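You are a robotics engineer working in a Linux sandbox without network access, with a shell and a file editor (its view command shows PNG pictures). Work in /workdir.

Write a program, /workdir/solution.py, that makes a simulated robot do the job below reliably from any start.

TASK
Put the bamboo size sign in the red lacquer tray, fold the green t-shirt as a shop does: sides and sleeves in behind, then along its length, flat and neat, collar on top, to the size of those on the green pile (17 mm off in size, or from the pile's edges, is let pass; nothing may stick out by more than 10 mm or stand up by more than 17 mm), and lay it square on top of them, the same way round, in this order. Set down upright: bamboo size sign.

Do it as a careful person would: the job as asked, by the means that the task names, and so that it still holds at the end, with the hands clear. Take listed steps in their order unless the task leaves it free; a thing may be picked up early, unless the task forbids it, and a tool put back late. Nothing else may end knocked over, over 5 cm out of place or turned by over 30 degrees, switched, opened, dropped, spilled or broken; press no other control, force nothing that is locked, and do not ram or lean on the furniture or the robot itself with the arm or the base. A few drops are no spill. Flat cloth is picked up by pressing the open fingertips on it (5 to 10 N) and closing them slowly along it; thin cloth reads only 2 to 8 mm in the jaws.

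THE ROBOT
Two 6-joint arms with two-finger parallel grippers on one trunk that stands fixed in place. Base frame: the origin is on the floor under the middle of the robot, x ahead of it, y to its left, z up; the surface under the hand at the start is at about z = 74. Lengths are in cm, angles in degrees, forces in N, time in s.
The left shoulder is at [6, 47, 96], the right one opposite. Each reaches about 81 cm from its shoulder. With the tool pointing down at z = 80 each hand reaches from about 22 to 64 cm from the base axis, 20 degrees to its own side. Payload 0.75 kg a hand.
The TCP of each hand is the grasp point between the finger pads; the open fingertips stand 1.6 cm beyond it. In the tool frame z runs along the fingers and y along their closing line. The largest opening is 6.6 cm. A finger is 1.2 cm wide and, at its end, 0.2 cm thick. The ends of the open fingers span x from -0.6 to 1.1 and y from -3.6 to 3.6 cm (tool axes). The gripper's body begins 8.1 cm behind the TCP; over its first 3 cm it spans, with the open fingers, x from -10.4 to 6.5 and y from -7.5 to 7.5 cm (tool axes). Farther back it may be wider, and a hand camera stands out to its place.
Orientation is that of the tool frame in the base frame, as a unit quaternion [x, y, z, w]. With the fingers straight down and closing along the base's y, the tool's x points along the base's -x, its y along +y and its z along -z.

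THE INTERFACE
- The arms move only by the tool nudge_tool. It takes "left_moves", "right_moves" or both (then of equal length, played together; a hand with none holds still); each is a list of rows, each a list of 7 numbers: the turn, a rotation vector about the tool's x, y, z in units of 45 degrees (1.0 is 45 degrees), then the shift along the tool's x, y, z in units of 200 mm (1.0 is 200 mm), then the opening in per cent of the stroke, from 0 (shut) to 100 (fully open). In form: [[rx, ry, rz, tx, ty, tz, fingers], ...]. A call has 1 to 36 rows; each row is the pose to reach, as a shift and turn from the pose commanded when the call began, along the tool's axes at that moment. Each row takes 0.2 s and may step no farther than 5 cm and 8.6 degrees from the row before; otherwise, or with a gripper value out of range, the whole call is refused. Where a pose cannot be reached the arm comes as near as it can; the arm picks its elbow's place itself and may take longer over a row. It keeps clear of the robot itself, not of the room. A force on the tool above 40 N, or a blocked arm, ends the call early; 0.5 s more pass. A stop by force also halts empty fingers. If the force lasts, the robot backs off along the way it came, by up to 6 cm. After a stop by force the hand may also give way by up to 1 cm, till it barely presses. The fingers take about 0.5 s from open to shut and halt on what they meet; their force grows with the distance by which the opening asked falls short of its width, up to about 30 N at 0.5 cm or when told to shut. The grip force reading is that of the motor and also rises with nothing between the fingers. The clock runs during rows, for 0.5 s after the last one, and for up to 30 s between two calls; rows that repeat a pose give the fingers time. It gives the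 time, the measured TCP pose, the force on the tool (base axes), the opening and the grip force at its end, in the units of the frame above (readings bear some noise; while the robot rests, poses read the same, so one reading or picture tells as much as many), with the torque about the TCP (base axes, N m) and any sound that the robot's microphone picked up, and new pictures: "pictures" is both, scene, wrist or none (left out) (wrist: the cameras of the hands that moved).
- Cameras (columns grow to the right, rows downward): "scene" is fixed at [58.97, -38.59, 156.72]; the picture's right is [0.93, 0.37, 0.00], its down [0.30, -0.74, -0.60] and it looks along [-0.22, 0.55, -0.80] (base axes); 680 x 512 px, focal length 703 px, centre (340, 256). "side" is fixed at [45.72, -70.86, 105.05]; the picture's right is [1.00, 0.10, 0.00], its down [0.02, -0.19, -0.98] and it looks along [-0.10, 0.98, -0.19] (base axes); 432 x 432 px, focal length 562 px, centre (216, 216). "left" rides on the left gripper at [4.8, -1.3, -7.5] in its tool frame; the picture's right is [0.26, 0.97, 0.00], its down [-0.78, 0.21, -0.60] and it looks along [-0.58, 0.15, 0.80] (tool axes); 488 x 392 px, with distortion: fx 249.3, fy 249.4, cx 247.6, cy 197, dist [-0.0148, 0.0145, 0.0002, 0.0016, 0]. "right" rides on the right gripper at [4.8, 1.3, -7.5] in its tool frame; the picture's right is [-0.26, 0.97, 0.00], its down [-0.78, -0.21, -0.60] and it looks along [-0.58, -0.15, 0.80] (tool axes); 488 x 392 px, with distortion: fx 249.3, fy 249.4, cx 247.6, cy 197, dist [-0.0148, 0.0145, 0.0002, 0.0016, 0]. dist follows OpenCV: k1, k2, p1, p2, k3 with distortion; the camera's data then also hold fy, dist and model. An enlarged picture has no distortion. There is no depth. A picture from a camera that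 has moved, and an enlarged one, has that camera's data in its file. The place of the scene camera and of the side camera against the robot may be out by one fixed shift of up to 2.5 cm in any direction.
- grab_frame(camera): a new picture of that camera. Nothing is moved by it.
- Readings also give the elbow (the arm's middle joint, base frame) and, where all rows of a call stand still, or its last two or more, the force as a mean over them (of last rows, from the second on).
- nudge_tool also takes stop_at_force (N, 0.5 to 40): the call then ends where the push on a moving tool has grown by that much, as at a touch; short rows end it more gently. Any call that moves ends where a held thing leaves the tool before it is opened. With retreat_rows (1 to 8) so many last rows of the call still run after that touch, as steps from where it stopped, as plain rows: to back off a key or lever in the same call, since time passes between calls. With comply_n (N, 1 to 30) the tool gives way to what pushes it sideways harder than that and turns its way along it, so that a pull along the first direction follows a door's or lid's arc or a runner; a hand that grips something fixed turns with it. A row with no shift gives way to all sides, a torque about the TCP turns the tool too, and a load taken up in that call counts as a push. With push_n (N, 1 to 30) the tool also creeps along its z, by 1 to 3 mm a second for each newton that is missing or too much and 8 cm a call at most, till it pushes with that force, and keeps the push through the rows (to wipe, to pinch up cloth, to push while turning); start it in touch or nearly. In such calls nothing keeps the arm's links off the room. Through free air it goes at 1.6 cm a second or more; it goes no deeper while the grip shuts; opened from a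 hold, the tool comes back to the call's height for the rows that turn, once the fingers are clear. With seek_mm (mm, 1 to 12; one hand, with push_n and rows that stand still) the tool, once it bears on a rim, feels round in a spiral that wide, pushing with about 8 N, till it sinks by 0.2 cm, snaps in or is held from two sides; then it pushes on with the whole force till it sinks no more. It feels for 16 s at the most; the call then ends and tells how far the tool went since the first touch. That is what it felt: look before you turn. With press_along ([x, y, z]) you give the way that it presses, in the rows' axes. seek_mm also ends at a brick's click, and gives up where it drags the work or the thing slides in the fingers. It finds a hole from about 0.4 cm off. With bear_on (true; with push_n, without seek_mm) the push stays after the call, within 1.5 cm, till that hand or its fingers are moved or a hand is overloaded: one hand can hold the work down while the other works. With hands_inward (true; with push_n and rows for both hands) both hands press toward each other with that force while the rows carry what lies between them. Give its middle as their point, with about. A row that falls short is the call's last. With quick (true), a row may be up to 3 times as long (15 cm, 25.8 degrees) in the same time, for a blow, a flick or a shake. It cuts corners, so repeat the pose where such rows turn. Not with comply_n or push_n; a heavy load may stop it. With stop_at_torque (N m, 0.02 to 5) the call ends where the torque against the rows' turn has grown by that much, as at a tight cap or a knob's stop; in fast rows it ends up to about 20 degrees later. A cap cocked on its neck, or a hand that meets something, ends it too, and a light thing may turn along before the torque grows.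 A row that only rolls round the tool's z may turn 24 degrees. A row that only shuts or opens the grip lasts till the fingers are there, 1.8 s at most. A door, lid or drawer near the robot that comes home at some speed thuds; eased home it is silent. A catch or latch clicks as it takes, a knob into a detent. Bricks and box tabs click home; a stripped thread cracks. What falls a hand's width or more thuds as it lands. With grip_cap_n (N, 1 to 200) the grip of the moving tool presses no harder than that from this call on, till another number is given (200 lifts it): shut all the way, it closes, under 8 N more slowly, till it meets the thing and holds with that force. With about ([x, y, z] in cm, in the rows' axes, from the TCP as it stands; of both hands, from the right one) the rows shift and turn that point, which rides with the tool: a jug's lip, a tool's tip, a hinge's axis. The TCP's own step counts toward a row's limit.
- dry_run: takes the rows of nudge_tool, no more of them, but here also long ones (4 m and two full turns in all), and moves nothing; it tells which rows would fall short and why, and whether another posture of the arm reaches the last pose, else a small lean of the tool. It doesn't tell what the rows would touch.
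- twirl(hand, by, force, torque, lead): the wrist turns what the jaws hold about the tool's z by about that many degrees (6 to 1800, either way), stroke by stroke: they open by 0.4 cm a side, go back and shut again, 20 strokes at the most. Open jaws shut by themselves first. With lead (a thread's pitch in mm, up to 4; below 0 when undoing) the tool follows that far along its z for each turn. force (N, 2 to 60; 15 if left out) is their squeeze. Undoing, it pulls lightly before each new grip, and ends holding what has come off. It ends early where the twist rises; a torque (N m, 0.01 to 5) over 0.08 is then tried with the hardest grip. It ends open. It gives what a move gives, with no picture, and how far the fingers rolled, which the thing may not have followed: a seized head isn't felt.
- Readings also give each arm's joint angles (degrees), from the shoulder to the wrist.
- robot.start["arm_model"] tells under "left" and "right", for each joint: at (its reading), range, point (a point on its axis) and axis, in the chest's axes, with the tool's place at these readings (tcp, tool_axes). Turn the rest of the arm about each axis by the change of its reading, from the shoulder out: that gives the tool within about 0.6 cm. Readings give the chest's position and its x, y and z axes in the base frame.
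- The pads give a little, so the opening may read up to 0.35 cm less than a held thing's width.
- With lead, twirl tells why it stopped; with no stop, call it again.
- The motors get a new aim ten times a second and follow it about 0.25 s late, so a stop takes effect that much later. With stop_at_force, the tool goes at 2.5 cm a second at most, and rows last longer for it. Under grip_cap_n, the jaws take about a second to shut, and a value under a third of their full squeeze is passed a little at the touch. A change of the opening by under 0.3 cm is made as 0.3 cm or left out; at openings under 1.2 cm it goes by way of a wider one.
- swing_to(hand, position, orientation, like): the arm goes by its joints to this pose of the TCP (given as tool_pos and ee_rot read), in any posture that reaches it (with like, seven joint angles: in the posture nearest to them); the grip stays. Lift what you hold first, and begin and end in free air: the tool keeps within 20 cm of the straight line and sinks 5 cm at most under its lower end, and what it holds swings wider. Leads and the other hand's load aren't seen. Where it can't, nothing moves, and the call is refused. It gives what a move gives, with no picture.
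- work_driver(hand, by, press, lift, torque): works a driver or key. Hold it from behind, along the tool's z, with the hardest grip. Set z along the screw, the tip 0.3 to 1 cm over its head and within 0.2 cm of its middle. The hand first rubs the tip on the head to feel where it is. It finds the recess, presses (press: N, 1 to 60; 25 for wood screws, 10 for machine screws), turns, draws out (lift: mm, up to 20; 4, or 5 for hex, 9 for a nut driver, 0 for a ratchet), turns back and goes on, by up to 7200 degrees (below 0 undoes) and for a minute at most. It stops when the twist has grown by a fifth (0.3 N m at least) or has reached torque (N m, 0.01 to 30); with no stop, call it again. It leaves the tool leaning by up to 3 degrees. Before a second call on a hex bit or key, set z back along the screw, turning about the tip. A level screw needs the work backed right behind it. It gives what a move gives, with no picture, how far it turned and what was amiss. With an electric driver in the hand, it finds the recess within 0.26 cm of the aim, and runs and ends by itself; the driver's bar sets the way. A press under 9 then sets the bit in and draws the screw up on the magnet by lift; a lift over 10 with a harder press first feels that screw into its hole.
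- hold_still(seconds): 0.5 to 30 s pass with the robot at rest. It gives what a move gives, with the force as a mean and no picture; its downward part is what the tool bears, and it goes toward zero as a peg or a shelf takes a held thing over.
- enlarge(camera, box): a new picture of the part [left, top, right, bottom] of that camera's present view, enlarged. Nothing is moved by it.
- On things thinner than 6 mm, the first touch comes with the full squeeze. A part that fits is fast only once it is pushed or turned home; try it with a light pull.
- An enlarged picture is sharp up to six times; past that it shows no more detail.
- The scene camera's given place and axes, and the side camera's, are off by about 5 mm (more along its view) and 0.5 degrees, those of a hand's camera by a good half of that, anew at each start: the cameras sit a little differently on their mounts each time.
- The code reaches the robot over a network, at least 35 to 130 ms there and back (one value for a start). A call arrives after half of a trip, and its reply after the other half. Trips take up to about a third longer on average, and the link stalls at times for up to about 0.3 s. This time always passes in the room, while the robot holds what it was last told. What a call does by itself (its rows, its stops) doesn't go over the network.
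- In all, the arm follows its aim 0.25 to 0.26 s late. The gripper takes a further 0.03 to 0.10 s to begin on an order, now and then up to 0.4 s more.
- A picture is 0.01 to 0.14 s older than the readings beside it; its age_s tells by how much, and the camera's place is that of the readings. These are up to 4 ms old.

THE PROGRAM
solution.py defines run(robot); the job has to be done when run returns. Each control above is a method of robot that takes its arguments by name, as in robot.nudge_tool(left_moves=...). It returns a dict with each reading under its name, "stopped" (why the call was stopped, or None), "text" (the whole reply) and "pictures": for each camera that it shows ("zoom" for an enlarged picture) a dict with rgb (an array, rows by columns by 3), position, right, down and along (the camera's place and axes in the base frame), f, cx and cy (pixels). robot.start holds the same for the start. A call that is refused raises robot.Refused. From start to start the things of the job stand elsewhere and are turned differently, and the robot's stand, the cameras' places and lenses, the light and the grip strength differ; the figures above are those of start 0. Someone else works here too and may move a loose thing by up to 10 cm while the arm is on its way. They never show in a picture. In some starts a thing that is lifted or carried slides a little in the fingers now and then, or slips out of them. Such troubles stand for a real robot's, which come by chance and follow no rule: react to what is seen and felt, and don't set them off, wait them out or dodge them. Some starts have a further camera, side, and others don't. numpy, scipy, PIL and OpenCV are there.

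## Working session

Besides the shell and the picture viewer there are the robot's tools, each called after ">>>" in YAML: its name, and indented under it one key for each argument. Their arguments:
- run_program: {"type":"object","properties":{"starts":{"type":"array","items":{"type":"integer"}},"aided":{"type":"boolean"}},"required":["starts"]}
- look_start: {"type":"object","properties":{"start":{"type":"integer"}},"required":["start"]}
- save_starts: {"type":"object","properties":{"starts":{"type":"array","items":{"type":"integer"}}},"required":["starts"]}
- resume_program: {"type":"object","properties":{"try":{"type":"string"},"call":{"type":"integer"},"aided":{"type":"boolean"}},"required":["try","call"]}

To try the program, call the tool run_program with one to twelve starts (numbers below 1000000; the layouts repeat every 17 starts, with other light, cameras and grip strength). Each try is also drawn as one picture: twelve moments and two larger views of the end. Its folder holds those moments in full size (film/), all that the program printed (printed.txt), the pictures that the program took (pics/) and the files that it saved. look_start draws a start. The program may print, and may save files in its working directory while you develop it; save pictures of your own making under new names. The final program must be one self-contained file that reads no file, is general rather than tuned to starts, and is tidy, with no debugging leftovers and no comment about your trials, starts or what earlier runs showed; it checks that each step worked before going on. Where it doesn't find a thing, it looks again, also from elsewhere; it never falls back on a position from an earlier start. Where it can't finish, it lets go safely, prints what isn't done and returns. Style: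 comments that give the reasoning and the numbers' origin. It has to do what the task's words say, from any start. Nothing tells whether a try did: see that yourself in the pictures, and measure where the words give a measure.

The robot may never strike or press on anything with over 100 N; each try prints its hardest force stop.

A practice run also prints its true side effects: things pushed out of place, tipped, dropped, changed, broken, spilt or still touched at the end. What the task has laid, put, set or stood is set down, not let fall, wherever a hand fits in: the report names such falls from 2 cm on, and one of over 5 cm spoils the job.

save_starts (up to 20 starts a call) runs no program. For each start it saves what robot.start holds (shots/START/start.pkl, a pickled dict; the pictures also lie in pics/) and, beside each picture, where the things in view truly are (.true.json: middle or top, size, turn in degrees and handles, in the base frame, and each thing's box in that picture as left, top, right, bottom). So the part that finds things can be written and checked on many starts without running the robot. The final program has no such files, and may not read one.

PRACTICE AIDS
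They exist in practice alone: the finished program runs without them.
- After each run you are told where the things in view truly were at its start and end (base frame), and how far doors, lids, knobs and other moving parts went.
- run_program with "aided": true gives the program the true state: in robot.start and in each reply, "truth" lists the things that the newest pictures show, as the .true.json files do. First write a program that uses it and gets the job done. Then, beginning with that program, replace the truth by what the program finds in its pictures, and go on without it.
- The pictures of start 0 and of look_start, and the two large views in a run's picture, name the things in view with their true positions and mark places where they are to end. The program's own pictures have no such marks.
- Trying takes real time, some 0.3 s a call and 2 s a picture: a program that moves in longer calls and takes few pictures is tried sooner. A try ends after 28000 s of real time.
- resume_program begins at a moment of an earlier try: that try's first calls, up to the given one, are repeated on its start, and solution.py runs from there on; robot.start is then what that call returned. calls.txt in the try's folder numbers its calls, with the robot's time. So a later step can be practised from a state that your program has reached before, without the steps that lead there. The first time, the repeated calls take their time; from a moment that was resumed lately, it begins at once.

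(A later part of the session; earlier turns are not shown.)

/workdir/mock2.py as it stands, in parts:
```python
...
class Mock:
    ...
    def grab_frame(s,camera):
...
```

View /workdir/v/e36.jpg

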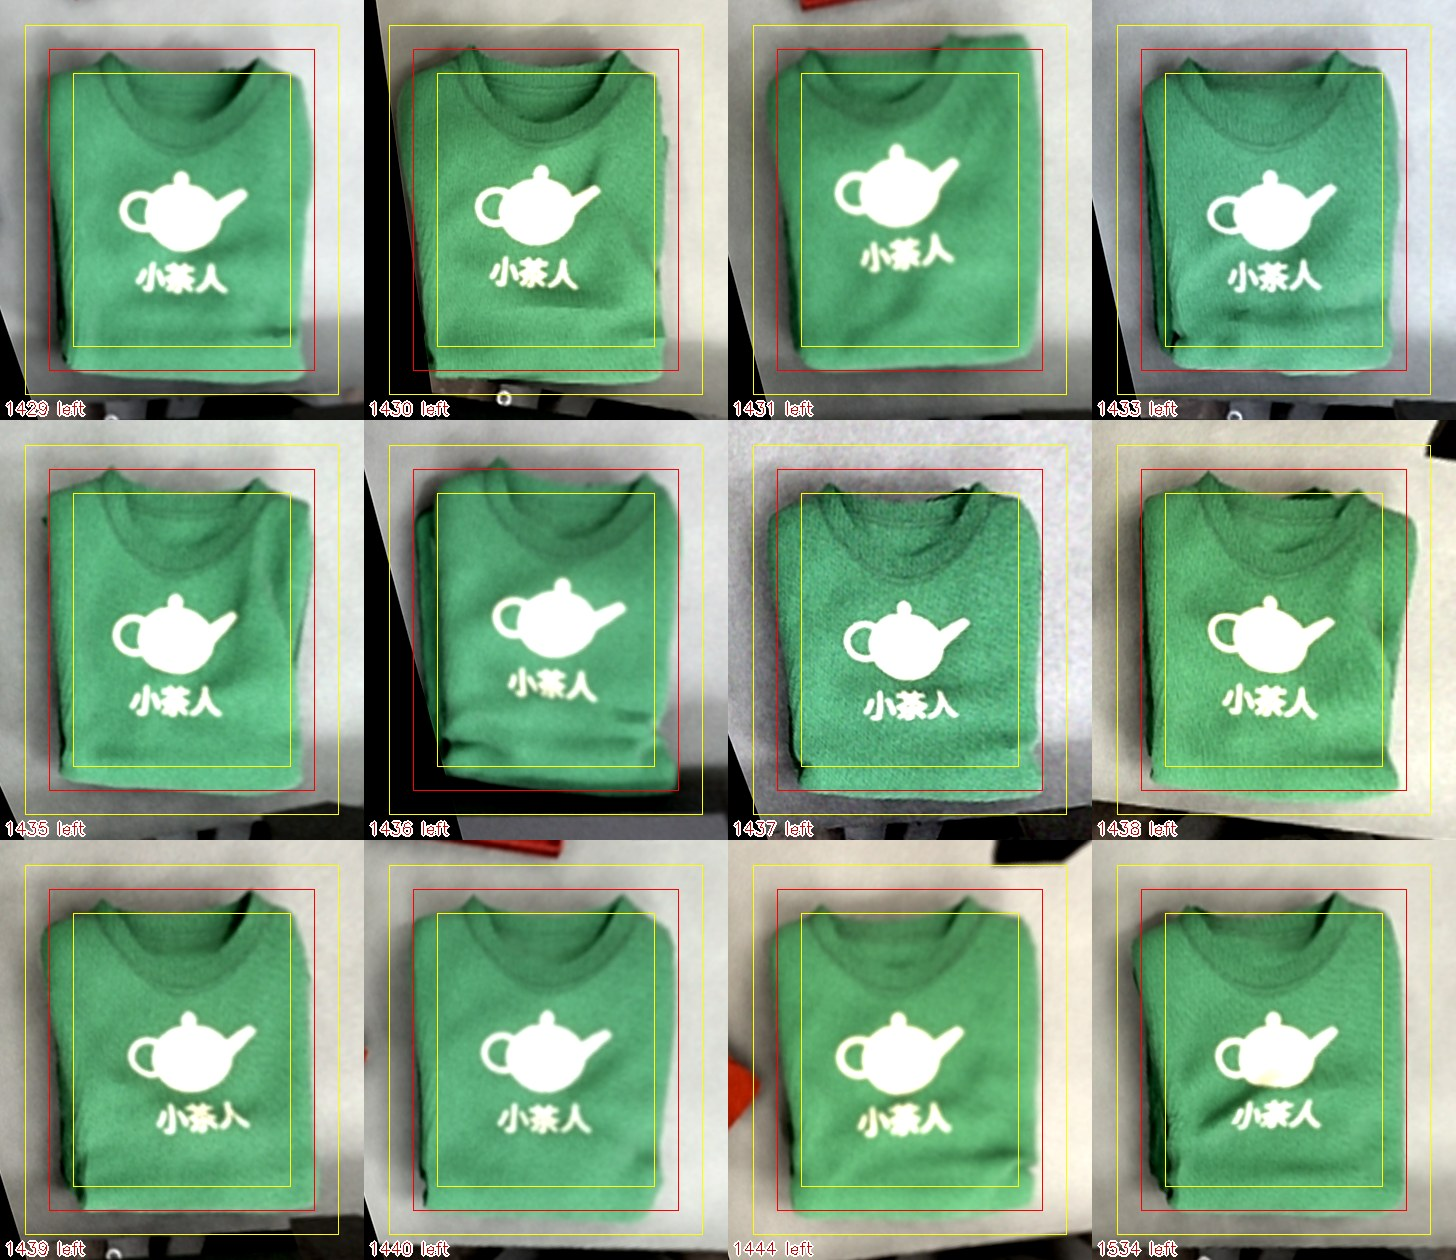

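View /workdir/v/h36.jpg

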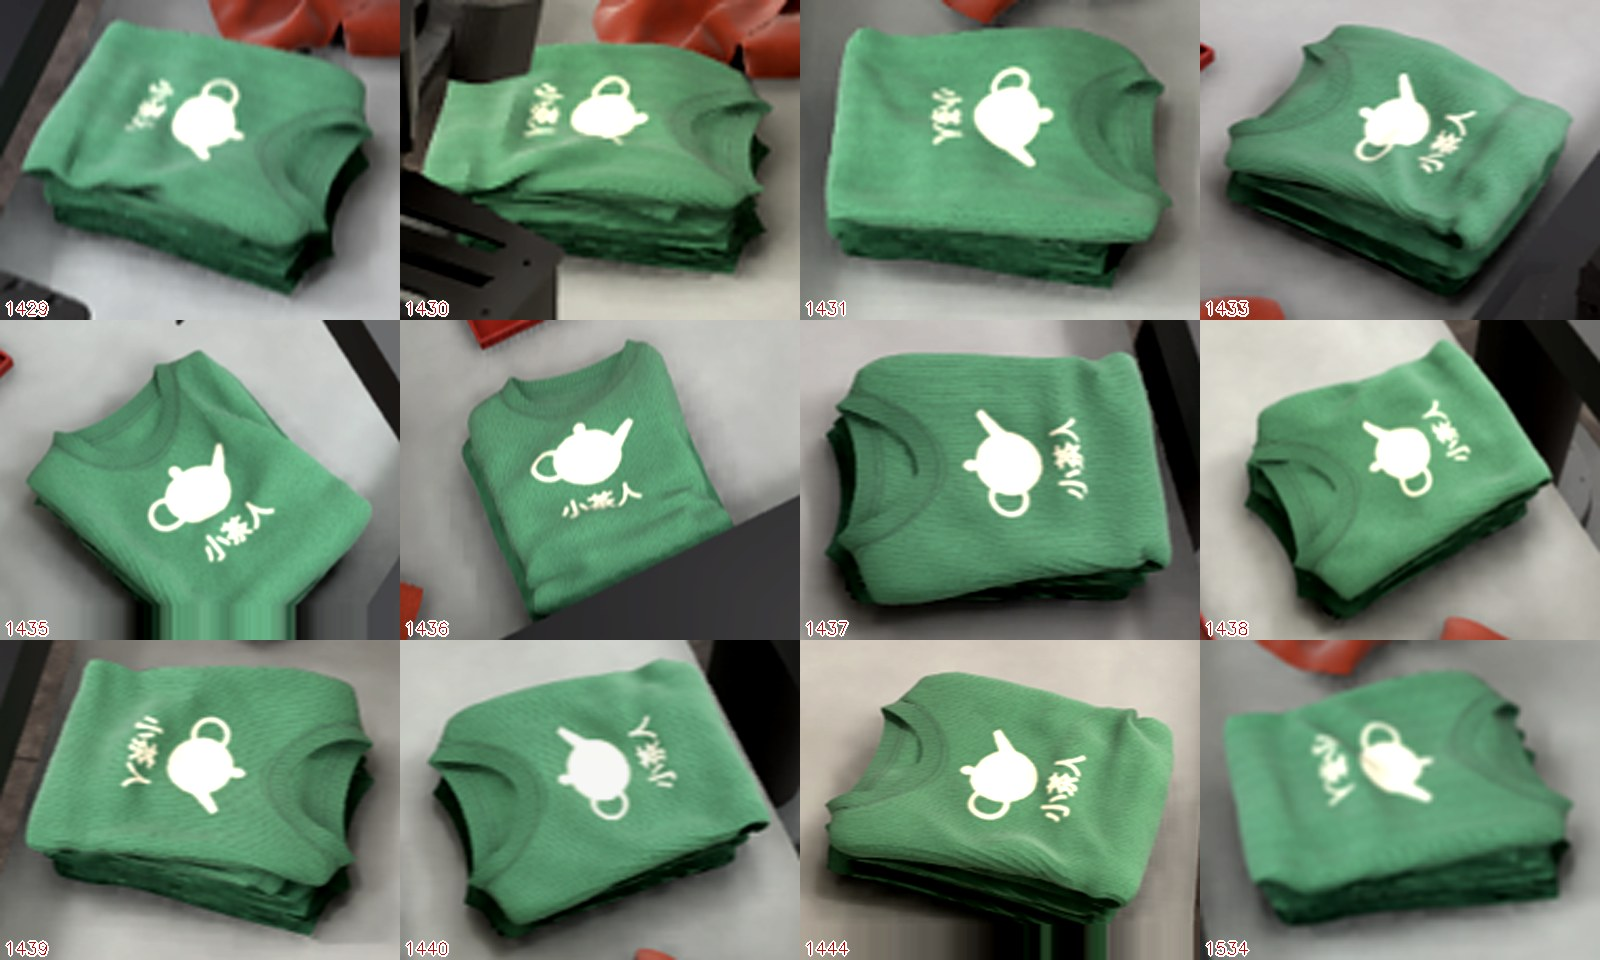

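```bash
cd /workdir && cat probe32.py && for s in 1433 1436 1431; do ls runs/036_start$s/pics | tail -8 | tr '\n' ' '; echo; tail -3 runs/036_start$s/calls.txt | cut -c1-200; ls runs/036_start$s/film | tr '\n' ' '; echo; done
```

```text
def shirt_truth(robot, what):
    T = robot.grab_frame(camera='left')['truth']
    for t in T:
        if t['name'] == 'green t-shirt': print(what, {k: v for k, v in t.items() if k not in ('box', 'name')})

def pile_truth(robot, what):
    T = robot.grab_frame(camera='left')['truth']
    note('TRUE', what, *[[*t['centre'], t['yaw']] for t in T if t['name'].startswith('folded')])

def run(robot):
    job = Job(robot); arms = job.arms
    if robot.start['time'] > 100:
        shirt_truth(robot, 'before'); snap('scene', 'side')
        pile = job.pile[0]; pile.pose = vec(33.6, 32.4, 2)
        for place, force, slide in (((3.5, -6), 4, 0), ((3.5, -6), 8, 0), ((4, -4), 3, 2.5)):
            touch = pile.point(*place, PILE_TOP + 3)
            arms.travel({"left": [(touch + 9 * UP, down(pile.yaw - 90), 4)]})
            arms.move({"left": [(touch + 2.5 * UP,)]})
            arms.shift({"left": at(touch - arms.tip("left"), -3)}, rows=3, hold=6, push_n=force)
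            if slide: arms.shift({"left": slide * heading(pile.yaw - 90)}, rows=6, hold=1, push_n=3)
            arms.shift({"left": vec(0.7, 0, 12)}, speed=8, hold=5)
            shirt_truth(robot, (place, force, slide)); snap('scene', 'side')
        return
    job.survey()
    job.home = np.maximum(job.pile[0].pose, (31.6, -np.inf, -np.inf))
    for height, rise in ((1.05, 0.7), (0.8, 0.9)):
        stage(job, f'fetch {height} {rise}')
        goal = vec(job.home[0] - np.clip(job.home[0] - 34, 0, 2.8), 23, 0)
        with contextlib.suppress(Missed):
            job.push_pile(goal, [job.shirt], 1.8, 0, height, rise)
        pile_truth(robot, 'fetched')
        pass
        stage(job, 'return')
        with contextlib.suppress(Missed):
            job.push_pile(job.home, [job.shirt], 2.8, -4, 1.35, 0.2)
156_scene.json 156_scene.png 163_left.json 163_left.png 164_right.json 164_right.png 165_scene.json 165_scene.png 
141 192.2 s grab_frame
142 192.2 s grab_frame
143 192.3 s grab_frame
00_0s.png 01_12s.png 02_27s.png 03_50s.png 04_65s.png 05_83s.png 06_95s.png 07_112s.png 08_130s.png 09_160s.png 10_180s.png 11_192s.png 
157_scene.json 157_scene.png 164_left.json 164_left.png 165_right.json 165_right.png 166_scene.json 166_scene.png 
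141 197.4 s grab_frame
142 197.4 s grab_frame
143 197.5 s grab_frame
00_0s.png 01_12s.png 02_31s.png 03_49s.png 04_66s.png 05_82s.png 06_101s.png 07_117s.png 08_132s.png 09_151s.png 10_185s.png 11_198s.png 
171_scene.json 171_scene.png 178_left.json 178_left.png 179_right.json 179_right.png 180_scene.json 180_scene.png 
154 206.5 s grab_frame
155 206.6 s grab_frame
156 206.7 s grab_frame
00_0s.png 01_18s.png 02_32s.png 03_55s.png 04_66s.png 05_85s.png 06_101s.png 07_123s.png 08_138s.png 09_182s.png 10_193s.png 11_207s.png 
```

View /workdir/runs/036_start1433/film.png

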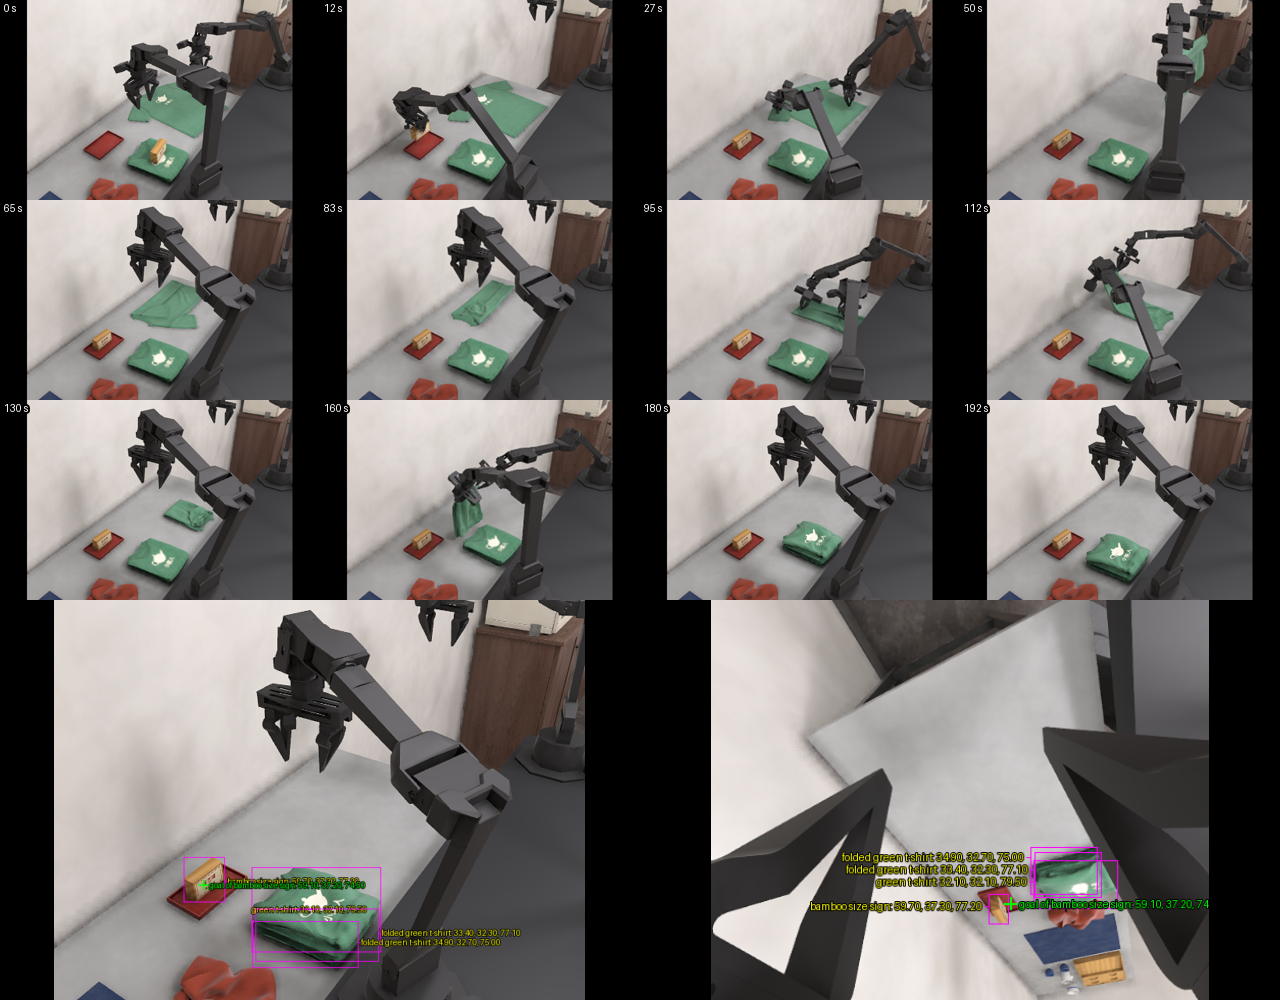

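View /workdir/runs/036_start1436/film.png

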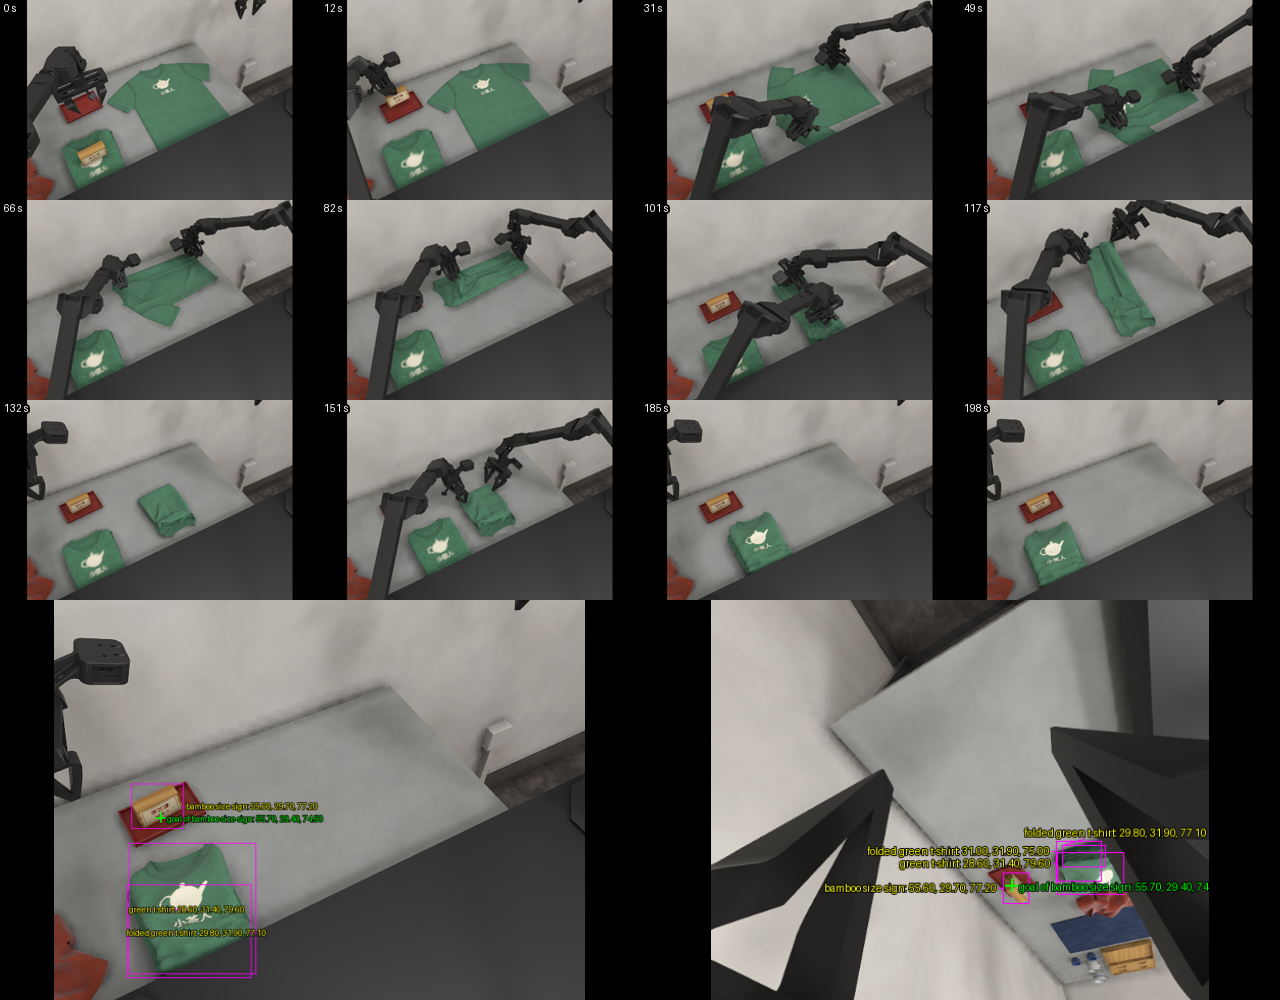

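```bash
cd /workdir && cmp solution.py old/final_036.py && cat > solution.py <<'EOF'
def run(robot):
    for t in robot.grab_frame(camera='left')['truth']:
        if 't-shirt' in t['name']: print({k: v for k, v in t.items() if k != 'box'})
EOF
cp solution.py probe_top.py
```

```text
(no output)
```

>>> resume_program:
  try: "036_start1436"
  call: 143
  aided: true

```text
start 1436: the program ran to its end; ended at 198 s after 1 calls; force stops 0; side effects: none; picture: runs/037_start1436/film.png
truly, at the start (base frame, cm): bamboo size sign middle [28.7, 32.2, 80.9], turned -86.0 degrees; red lacquer tray top [55.6, 29.4, 74.5], turned -85.0 degrees; green t-shirt middle [41.5, -6.7, 74.2], its own corners (two of the hem, then the upper outer ends) [[18.7, 10.4, 74.2], [18.0, -22.9, 74.2], [52.5, -32.2, 74.3], [53.5, 18.3, 74.3]], the middle of its top edge [61.8, -7.1, 74.2], 100% lying open; folded green t-shirt middle [29.1, 32.6, 77.1], turned -90.0 degrees; folded green t-shirt middle [30.1, 31.7, 75.0], turned -92.0 degrees; lacquer tray middle [55.6, 29.4, 74.6], turned -85.0 degrees; tea towel middle [32.4, 58.1, 75.4], its own corners [[35.0, 56.5, 74.1], [40.5, 52.7, 74.1], [27.6, 50.9, 74.1], [21.9, 67.8, 74.7]], 37% lying open
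truly, at the end (base frame, cm): bamboo size sign middle [55.6, 29.7, 77.2], turned -83.0 degrees; red lacquer tray top [55.7, 29.4, 74.5], turned -85.0 degrees; green t-shirt middle [28.6, 31.4, 79.6], its own corners (two of the hem, then the upper outer ends) [[37.5, 33.0, 78.6], [37.0, 27.1, 78.7], [30.3, 37.8, 79.0], [34.7, 24.6, 80.2]], the middle of its top edge [40.5, 29.8, 78.3], 26% lying open; folded green t-shirt middle [29.8, 31.9, 77.1], turned -90.0 degrees; folded green t-shirt middle [31.0, 31.9, 75.0], turned -90.0 degrees
{'name': 'green t-shirt', 'centre': [28.6, 31.4, 79.6], 'corners': [[19.8, 38.9, 79.9], [18.6, 23.4, 80.3], [41.4, 24.5, 78.6], [40.9, 39.0, 78.2]], 'top_z': 82.0, 'own_corners': [[37.5, 33.0, 78.6], [37.0, 27.1, 78.7], [30.3, 37.8, 79.0], [34.7, 24.6, 80.2]], 'lies_open': 0.26, 'neck': [40.5, 29.8, 78.3]}
{'name': 'folded green t-shirt', 'centre': [29.8, 31.9, 77.1], 'size': [18.9, 22.9, 2.1], 'yaw': -90.0, 'tilt': 0, 'foot_top_z': [76.1, 78.2]}
{'name': 'folded green t-shirt', 'centre': [31.0, 31.9, 75.0], 'size': [18.9, 22.9, 2.1], 'yaw': -90.0, 'tilt': 0, 'foot_top_z': [73.8, 76.2]}
```

```bash
cd /workdir && cp old/final_036.py solution.py
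```

```text
(no output)
```

```bash
cd /workdir && cmp solution.py old/final_036.py && wc -l p*_*.py && cat p3_job.py | sed -n 1,330p
```

```text
   80 p0_head.py
  370 p1_vis.py
  125 p2_arm.py
  777 p3_job.py
    3 probe_top.py
 1355 total
# ---------------------------------------------------------------- the job

# From the first poses the two hand cameras together see the pile, the tray and all the work.
LOOKOUT = {"left": (vec(31, 39, 116), down(-90)), "right": (vec(40, -37, 114), down(78))}
SECOND_LOOKOUT = {"left": (vec(32, 30, 112), down(0)), "right": (vec(30, -14, 112), down(0))}

# By how many cm and degrees a camera is truly off its reading.
HAND_ERROR = (0.6, 2.5)
SCENE_ERROR = (1.3, 0.5)
KNOWN_ERROR = (0.05, 0.1)  # once it has been fitted at that very pose
MOVED_ERROR = (0.6, 1.8)   # once it has been fitted at another pose,
LASTING = vec(0, 0, 0, 0.3, 0.3, 0.8)  # where this share of its error stays: mostly the wrist's roll

LEAST_MATCH = 0.4          # a thing matches its own outline by 0.6 to 0.9
CLOSE = (1.2, 0.6, 0.3, 0.2)  # scales for a fit that begins within 2 cm

LAYER = 0.4                # thickness of the cloth
NECK = 43.8                # from the hem to the back of the neck
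STRIP_WIDTH = FOLDED_WIDTH - 1.5  # between the fold lines; face up, the folds spread by the rest
HEM_WIDTH = STRIP_WIDTH - 1.5     # the hem half is narrower, so that it stays hidden

# Two hands side by side on an edge that runs across. They lean, to keep their bodies apart.
HEM_TURNS = {"left": lean(32, -90) @ down(90), "right": lean(32, 90) @ down(-90)}
CREASE_TURNS = {"left": lean(12, -90) @ down(-90), "right": lean(30, 90) @ down(-90)}


def abreast(turns, half, offsets, origin, yaw, path):
    """Poses for both hands, `half` to each side of a path of (along `yaw`, up, lean) from `origin`."""
    return {hand: [(origin + about(UP, yaw) @ vec(along, side * half, up) + offsets[hand],
                    about(UP, yaw) @ lean(angle, 0) @ turns[hand]) for along, up, angle in path]
            for hand, side in SIDES.items()}


def raised(ways, hand, rises):
    """The ways with one hand aiming higher: while an upper arm has to rise, friction holds it back."""
    return {**ways, hand: [(tip + rise * UP, turn) for (tip, turn), rise in zip(ways[hand], rises)]}


class Job:
    def __init__(self, robot):
        self.robot, self.arms = robot, Arms(robot)
        self.grey, self.errors, self.views = {}, {}, {}
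        self.mounts = dict.fromkeys(HANDS, np.zeros(3))
        self.pitches = {}   # how far each hand was last seen to be pitched off its reading
        self.shirt, self.tray, self.sign = flat_shirt(), tray_shape(), sign_shape(PILE_TOP)
        self.pile = [folded_shirt(PILE_TOP), folded_shirt(PILE_TOP - 2.1)]
        self.middle = None  # x of the table's middle
        self.collar = None  # outline of the strip's collar end, with its origin at the neck
        self.home = None    # the pile's own place
        self.trail = {}     # the poses that what is held has come through
        self.to_right = 0.45  # shift of the grips on the crease: there the fingers end left of their TCP
        self.tries = 0

    def attempt(self, step):
        for self.tries in range(3):
            try:
                return step()
            except Missed as miss:
                print(f"Trying again: {miss}.")
                note('MISSED', str(miss))
                self.put_back()
                self.look()
        self.tries += 1
        return step()

    def put_back(self):
        """Take what is held back the way it came, let go of it and lift the hands."""
        arms, trail, self.trail = self.arms, self.trail, {}
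        if trail:
            arms.reach({hand: way[::-1] for hand, way in trail.items()}, speed=10)
        low = [hand for hand in HANDS if arms.tip(hand)[2] < TABLE + 15]
        if low:
            arms.move({hand: [(None, None, max(arms.opening[hand], arms.width(hand) + 2.5))] for hand in low})
            arms.shift(dict.fromkeys(low, 9 * UP))

    # ------------------------------------------------------------ looking

    def view(self, camera, at_lookout=False):
        picture = self.robot.grab_frame(camera=camera)["pictures"][camera]
        grey = self.grey.setdefault(camera, table_colour(picture))
        pivot = self.arms.tip(camera) if camera in HANDS else vec(*picture["position"])
        if camera not in self.errors:
            return View(picture, grey, pivot, HAND_ERROR if camera in HANDS else SCENE_ERROR)
        if at_lookout or camera not in HANDS:
            return View(picture, grey, pivot, KNOWN_ERROR, self.errors[camera])
        turn = self.arms.pose(camera)[1]
        if not self.mounts[camera].any() and self.arms.width(camera) < 0.1:
            self.mounts[camera] = mount_error(picture, SIDES[camera], pivot, turn)
            note('mount', camera, self.mounts[camera])
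        picture = {**picture, "position": picture["position"] + turn @ self.mounts[camera]}
        return View(picture, grey, pivot, MOVED_ERROR, LASTING * self.errors[camera])

    def look(self):
        arms = self.arms
        if apart(arms.tip("left"), arms.tip("right")) < 20:  # part before turning, or the hands' bodies meet
            arms.shift({hand: vec(0, 11 * side, 12) for hand, side in SIDES.items()}, speed=30, quick=True)
        arms.travel({hand: [(*LOOKOUT[hand], STROKE)] for hand in HANDS}, hold=2)
        for hand in HANDS:
            if np.linalg.norm(arms.tip(hand) - LOOKOUT[hand][0]) > 1.8:  # more than sag and friction
                arms.settle(hand, *LOOKOUT[hand])
        self.views = {camera: self.view(camera, at_lookout=True) for camera in CAMERAS}

    def seen_by(self, cameras):
        return [self.views[camera] for camera in cameras]

    def find(self, name, shape, yaws, cameras=("left", "scene"), step=0.5):
        """Set the shape on the thing. If the last pictures don't show it, look from elsewhere."""
        match = search(self.seen_by(cameras), shape, yaws, step)
        note('find', name, match, shape.pose)
        if match < LEAST_MATCH:
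            self.arms.travel({hand: [SECOND_LOOKOUT[hand]] for hand in HANDS}, hold=2)
            match = search([self.view(camera) for camera in cameras], shape, yaws, step)
            self.look()
        expect(match >= LEAST_MATCH, f"the {name} can't be found")

    def cloth(self, low, high):
        return cloth_outline(self.seen_by(HANDS), self.pile, TABLE + low, TABLE + high)

    def survey(self):
        """Find everything, and fit the cameras to it: the known outlines show how each is off."""
        self.look()
        self.find("t-shirt", self.shirt, range(-40, 41, 5), CAMERAS, step=1)
        self.find("green pile", self.pile[0], range(-30, 31, 6))
        self.find("tray", self.tray, range(-180, 0, 10))
        self.pile[1].pose = self.pile[0].pose + (1, -0.7, -2)  # the lower shirt juts out by about this
        seen = adjust(self.seen_by(CAMERAS), [self.shirt, self.tray, *self.pile])
        note('seen', seen)
        expect(seen[0] > 0.5, "the t-shirt doesn't lie flat", Missed)
        for camera, view in self.views.items():
            view.expected, view.spread = view.error.copy(), np.repeat(KNOWN_ERROR, 3)
            self.errors[camera] = view.expected
        note('errors', *self.errors.values())
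        note('poses', self.shirt.pose, self.tray.pose, *(p.pose for p in self.pile))
        # The pile's middle is 16 cm from the front of a table that is 55 cm deep.
        self.middle = self.pile[0].pose[0] + 11.2

    def hand_error(self, hand, shapes):
        """Where the fingertips truly are against the shapes, less where they are read."""
        view = self.view(hand)
        adjust([view], [], shapes, CLOSE)
        note('hand error', hand, view.error, [view.strays(shapes)], len(view.trace("green")[0]))
        # If a fresh look has just shown the same, it is only the cloth's bulges that don't fit.
        expect(view.strays(shapes) < 0.85 or self.tries > 0, "the t-shirt has been moved", Missed)
        self.pitches[hand] = view.error[4]
        return at(view.error, 0)

    # ------------------------------------------------------------ holding

    def check_grip(self, hands, least, most):
        arms = self.arms
        expect(all(least < arms.width(hand) < most for hand in hands), "the jaws haven't got it", Missed)
        self.trail = {hand: [arms.pose(hand)] for hand in hands}

    def carry(self, ways, speed=12, exact=False, hold=0):
        """Carry what is held through (tip, turn) poses; `exact` makes up for the arms' present lag."""
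        arms = self.arms
        if exact:
            lags = np.array([arms.lag(hand) for hand in ways])
            note('lag', *lags)
            lags[:, 1] = lags[:, 1].mean()  # the rest is the pull of the cloth between the hands
            ways = {hand: [(tip + lag, turn) for tip, turn in ways[hand]] for hand, lag in zip(ways, lags)}
        for _ in range(3):
            lead, way = next(iter(ways.items()))
            passed = len(way)
            if not arms.reach(ways, speed=speed, hold=hold):
                # Cloth that settles in the jaws may stop a call; a pose out of reach is left out.
                nearest = np.argmin([np.linalg.norm(tip - arms.tip(lead)) for tip, _ in way])
                passed = nearest if arms.readings["stopped"] else nearest + 1
            for hand in ways:
                self.trail[hand] += ways[hand][:passed]
            expect(all(arms.width(hand) > 0.08 for hand in ways), "it has slipped out of the jaws", Missed)
            if passed == len(way):
                return
            ways = {hand: ways[hand][passed:] for hand in ways}
        raise Missed("the arms can't go that way")

    def let_go(self, wipes, opening=2.4):
        """Open, and leave along the cloth, so that the trailing finger lays the held bit flat."""
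        self.trail = {}
        self.arms.move({hand: [(None, None, opening)] for hand in wipes})
        snap('side')
        self.arms.shift(wipes, speed=12)
        self.arms.shift(dict.fromkeys(wipes, vec(0.7, 0, 7)))  # a rising arm trails 0.7 cm toward the robot

    # ------------------------------------------------------------ the sign

    def find_sign(self):
        """Find the sign, on the pile or lower down. Returns whether it is in the tray."""
        views = self.seen_by(CAMERAS)
        for foot in (PILE_TOP, TABLE + TRAY_FLOOR):
            self.sign = sign_shape(foot)
            self.find("sign", self.sign, range(-180, 0, 10))
            if all(abs(self.pile[0].local(self.sign.pose)) < (FOLDED_LENGTH / 2, FOLDED_WIDTH / 2)):
                break
        fallen = sign_shape(foot, SIGN_HEIGHT, SIGN_THICKNESS)
        fallen.pose = self.sign.pose.copy()
        misfits = []
        for shape in (self.sign, fallen):
            adjust(views, [shape])
            misfits.append(np.mean([view.strays([shape]) for view in views]))
        note('sign', foot, self.sign.pose, misfits, self.tray.local(self.sign.pose))
        expect(misfits[0] <= misfits[1], "the sign has fallen over")
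        room = vec(TRAY_LENGTH - SIGN_LENGTH, TRAY_WIDTH - SIGN_THICKNESS) / 2
        return all(abs(self.tray.local(self.sign.pose)) < room)

    def plan_placing(self, angles=(20, 30, 40)):
        """The lean of the grip on the sign, and the sign's yaw and place in the tray.

        The hand leans in the sign's own plane, which keeps the pads flat on it, brings a far
        tray within reach and keeps the hand's body off the wall behind it."""
        tray = self.tray
        yaw = wrap(tray.yaw + 90, 180) - 90
        # The wall is 28 cm behind the table's middle, and in any case behind the tray.
        behind = max((tray.points @ tray.axes().T)[:, 0].max() + tray.pose[0], self.middle + 25)
        choices = []
        for angle in angles:
            for twist in (0, 10, -10, 20, -20):
                for nearer in (0, 0.6, 1.2):
                    place = tray.point(z=TABLE + 3) - nearer * heading(yaw + 90)
                    turn = lean(angle, yaw + twist) @ down(yaw + twist)
                    body = (place - 9.7 * turn[:, 2])[0] + 7.5 * abs(turn[0, 1])
                    trouble = max(1.5 - spare_reach("left", place, turn), 0) + max(body - behind, 0)
                    choices.append((10 * trouble + nearer + abs(twist) / 12 + angle / 30, angle, yaw + twist, place))
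        return min(choices, key=lambda choice: choice[0])[1:]

    def take_sign(self, angle):
        """Grip the sign a little under its middle and lift it; returns the grip's height over its foot."""
        arms, sign = self.arms, self.sign
        foot, yaw = sign.levels[0], wrap(sign.yaw + 90, 180) - 90
        above = sign.point(z=PILE_TOP + 10.2) - 3.5 * heading(yaw)
        arms.travel({"left": [(above, lean(angle, yaw) @ down(yaw), STROKE)]}, hold=2)
        view = self.view("left")
        seen = adjust([view], [sign], self.pile, drift=(0.5, 0.5, 3))[0]
        note('sign near', seen, sign.pose, view.error)
        expect(seen > 0.6 and np.linalg.norm(view.error[:3]) < 1.5, "the sign has been moved", Missed)
        grip = sign.point(z=foot + 2.2) + 0.5 * heading(yaw) - at(view.error, 0)
        for height in (4.5, 0):
            arms.move({"left": [(grip + height * UP + arms.lag("left"),)]})
        arms.move({"left": [(None, None, 0)]}, hold=2)
        self.check_grip(["left"], SIGN_THICKNESS - 0.6, SIGN_THICKNESS + 0.4)
        tip, turn = arms.tip("left"), arms.aim["left"][1]
        self.carry({"left": [(tip + (PILE_TOP - foot + 2.8) * UP, turn)]})
        return tip[2] - foot

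    def place_sign(self, angle, held):
        arms, tray = self.arms, self.tray

        def pose(foot, error=0):
            _, yaw, place = self.plan_placing([angle])
            return at(place, foot + held) + 0.5 * heading(yaw) - error, lean(angle, yaw) @ down(yaw)

        for _ in range(3):
            self.carry({"left": [pose(PILE_TOP + 2.3)]}, hold=1)
            views = [self.view("left"), self.view("right", at_lookout=True), self.view("scene")]
            before = tray.pose.copy()
            seen = adjust(views, [tray], scales=CLOSE, drift=(1, 1, 3))[0]
            note('tray', seen, tray.pose, views[0].error, held)
            if seen < 0.6:
                expect(search(views, tray, range(-180, 0, 10)) > LEAST_MATCH, "the tray has been moved", Missed)
            elif apart(tray.pose, before) < 1.5:
                break
        else:
            raise Missed("the tray can't be made out")
        self.carry({"left": [pose(TABLE + TRAY_FLOOR + height, at(views[0].error, 0)) for height in (4, 1.3)]}, speed=8)
        arms.shift({"left": -1.3 * UP}, rows=4, hold=2, push_n=2)
        self.trail = {}
        arms.move({"left": [(None, None, 5.5)]})
        arms.shift({"left": 9 * UP})

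    def move_sign(self):
        if self.tries:
            self.find_tray()
        if not self.find_sign():
            angle = self.plan_placing()[0]
            self.place_sign(angle, self.take_sign(angle))
            self.look()
            self.find_tray()
            expect(self.find_sign(), "the sign doesn't stand in the tray", Missed)

    def find_tray(self):
        if adjust(self.seen_by(CAMERAS), [self.tray], scales=CLOSE, drift=(1, 1, 3))[0] < 0.7:
            self.find("tray", self.tray, range(-180, 0, 10))
            adjust(self.seen_by(CAMERAS), [self.tray])

    # ------------------------------------------------------------ handling cloth

    def hover(self, grips, opening, outline, height=2.5):
        """Bring the hands over their grips (tip, turn), and fit their cameras to the cloth's outline.
        Returns for each hand what has to be added to a true place to get its reading."""
        arms = self.arms
        grips = {hand: arms.within_reach(hand, *grip) for hand, grip in grips.items()}
        arms.travel({hand: [(tip + (height + 7) * UP, turn, opening)] for hand, (tip, turn) in grips.items()})
        arms.move({hand: [(tip + height * UP, turn)] for hand, (tip, turn) in grips.items()}, hold=1)
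        expect(all(apart(arms.tip(hand), grips[hand][0]) < 3 for hand in grips), "the t-shirt is out of reach")
        return {hand: -self.hand_error(hand, [outline, *self.pile]) for hand in grips}

    def press(self, tips, force):
        """From a hover, go over the places `tips` (as read) and press down."""
        arms = self.arms
        # The last 1.2 cm are crept along the fingers, which may lean.
        fingers = {hand: arms.aim[hand][1][:, 2] for hand in tips}
        steps = {hand: at(tip - arms.tip(hand) + 1.2 * fingers[hand] / fingers[hand][2], -1.8)
                 for hand, tip in tips.items()}
        arms.shift(steps, rows=2, hold=3 + force, push_n=force)

    def shut(self, ways, force, rows):
        self.arms.move(ways, rows=rows, push_n=force)
        self.arms.move({hand: [(None, None, 0)] for hand in ways})  # gives the jaws time

    def pinch(self, grips, outline):
        """Pinch up a ridge of the flat shirt. Its front and back together read 0.3 to 0.45 cm
        in the jaws, the front alone 0.2 to 0.27."""
        arms = self.arms
        offsets, empty = self.hover(grips, 3.6, outline), HANDS
        # Fingertips that are a degree out of level take the front alone. The wrists give by 0.4.
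        arms.move({hand: [(None, lean(self.pitches[hand] - 0.4, 0) @ arms.aim[hand][1])] for hand in HANDS})
        # Each further try is wider and harder, and on fresh cloth a little along the ridge.
        for opening, force, aside in ((3.6, 7, 0), (4.0, 8, -1.3), (4.4, 9, 1), (4.4, 10, -2.4)):
            if aside:
                arms.shift(dict.fromkeys(empty, -2.3 * UP))
                arms.move({hand: [(None, None, opening)] for hand in empty})
                arms.shift(dict.fromkeys(empty, 3.8 * UP))
            self.press({hand: grips[hand][0] + offsets[hand] + aside * grips[hand][1][:, 0] for hand in empty}, force)
            self.shut({hand: [(arms.aim[hand][0] - 0.1 * UP, None, 0)] for hand in empty}, force, rows=5)
            # The table's friction can halt the jaws early, so they are read once they are off it.
            arms.shift(dict.fromkeys(empty, 2.5 * UP), hold=2)
            empty = [hand for hand in HANDS if arms.width(hand) < 0.28]
            if not empty:
                break
        self.check_grip(HANDS, 0.25 if self.tries < 2 else 0.12, 1.5)
```

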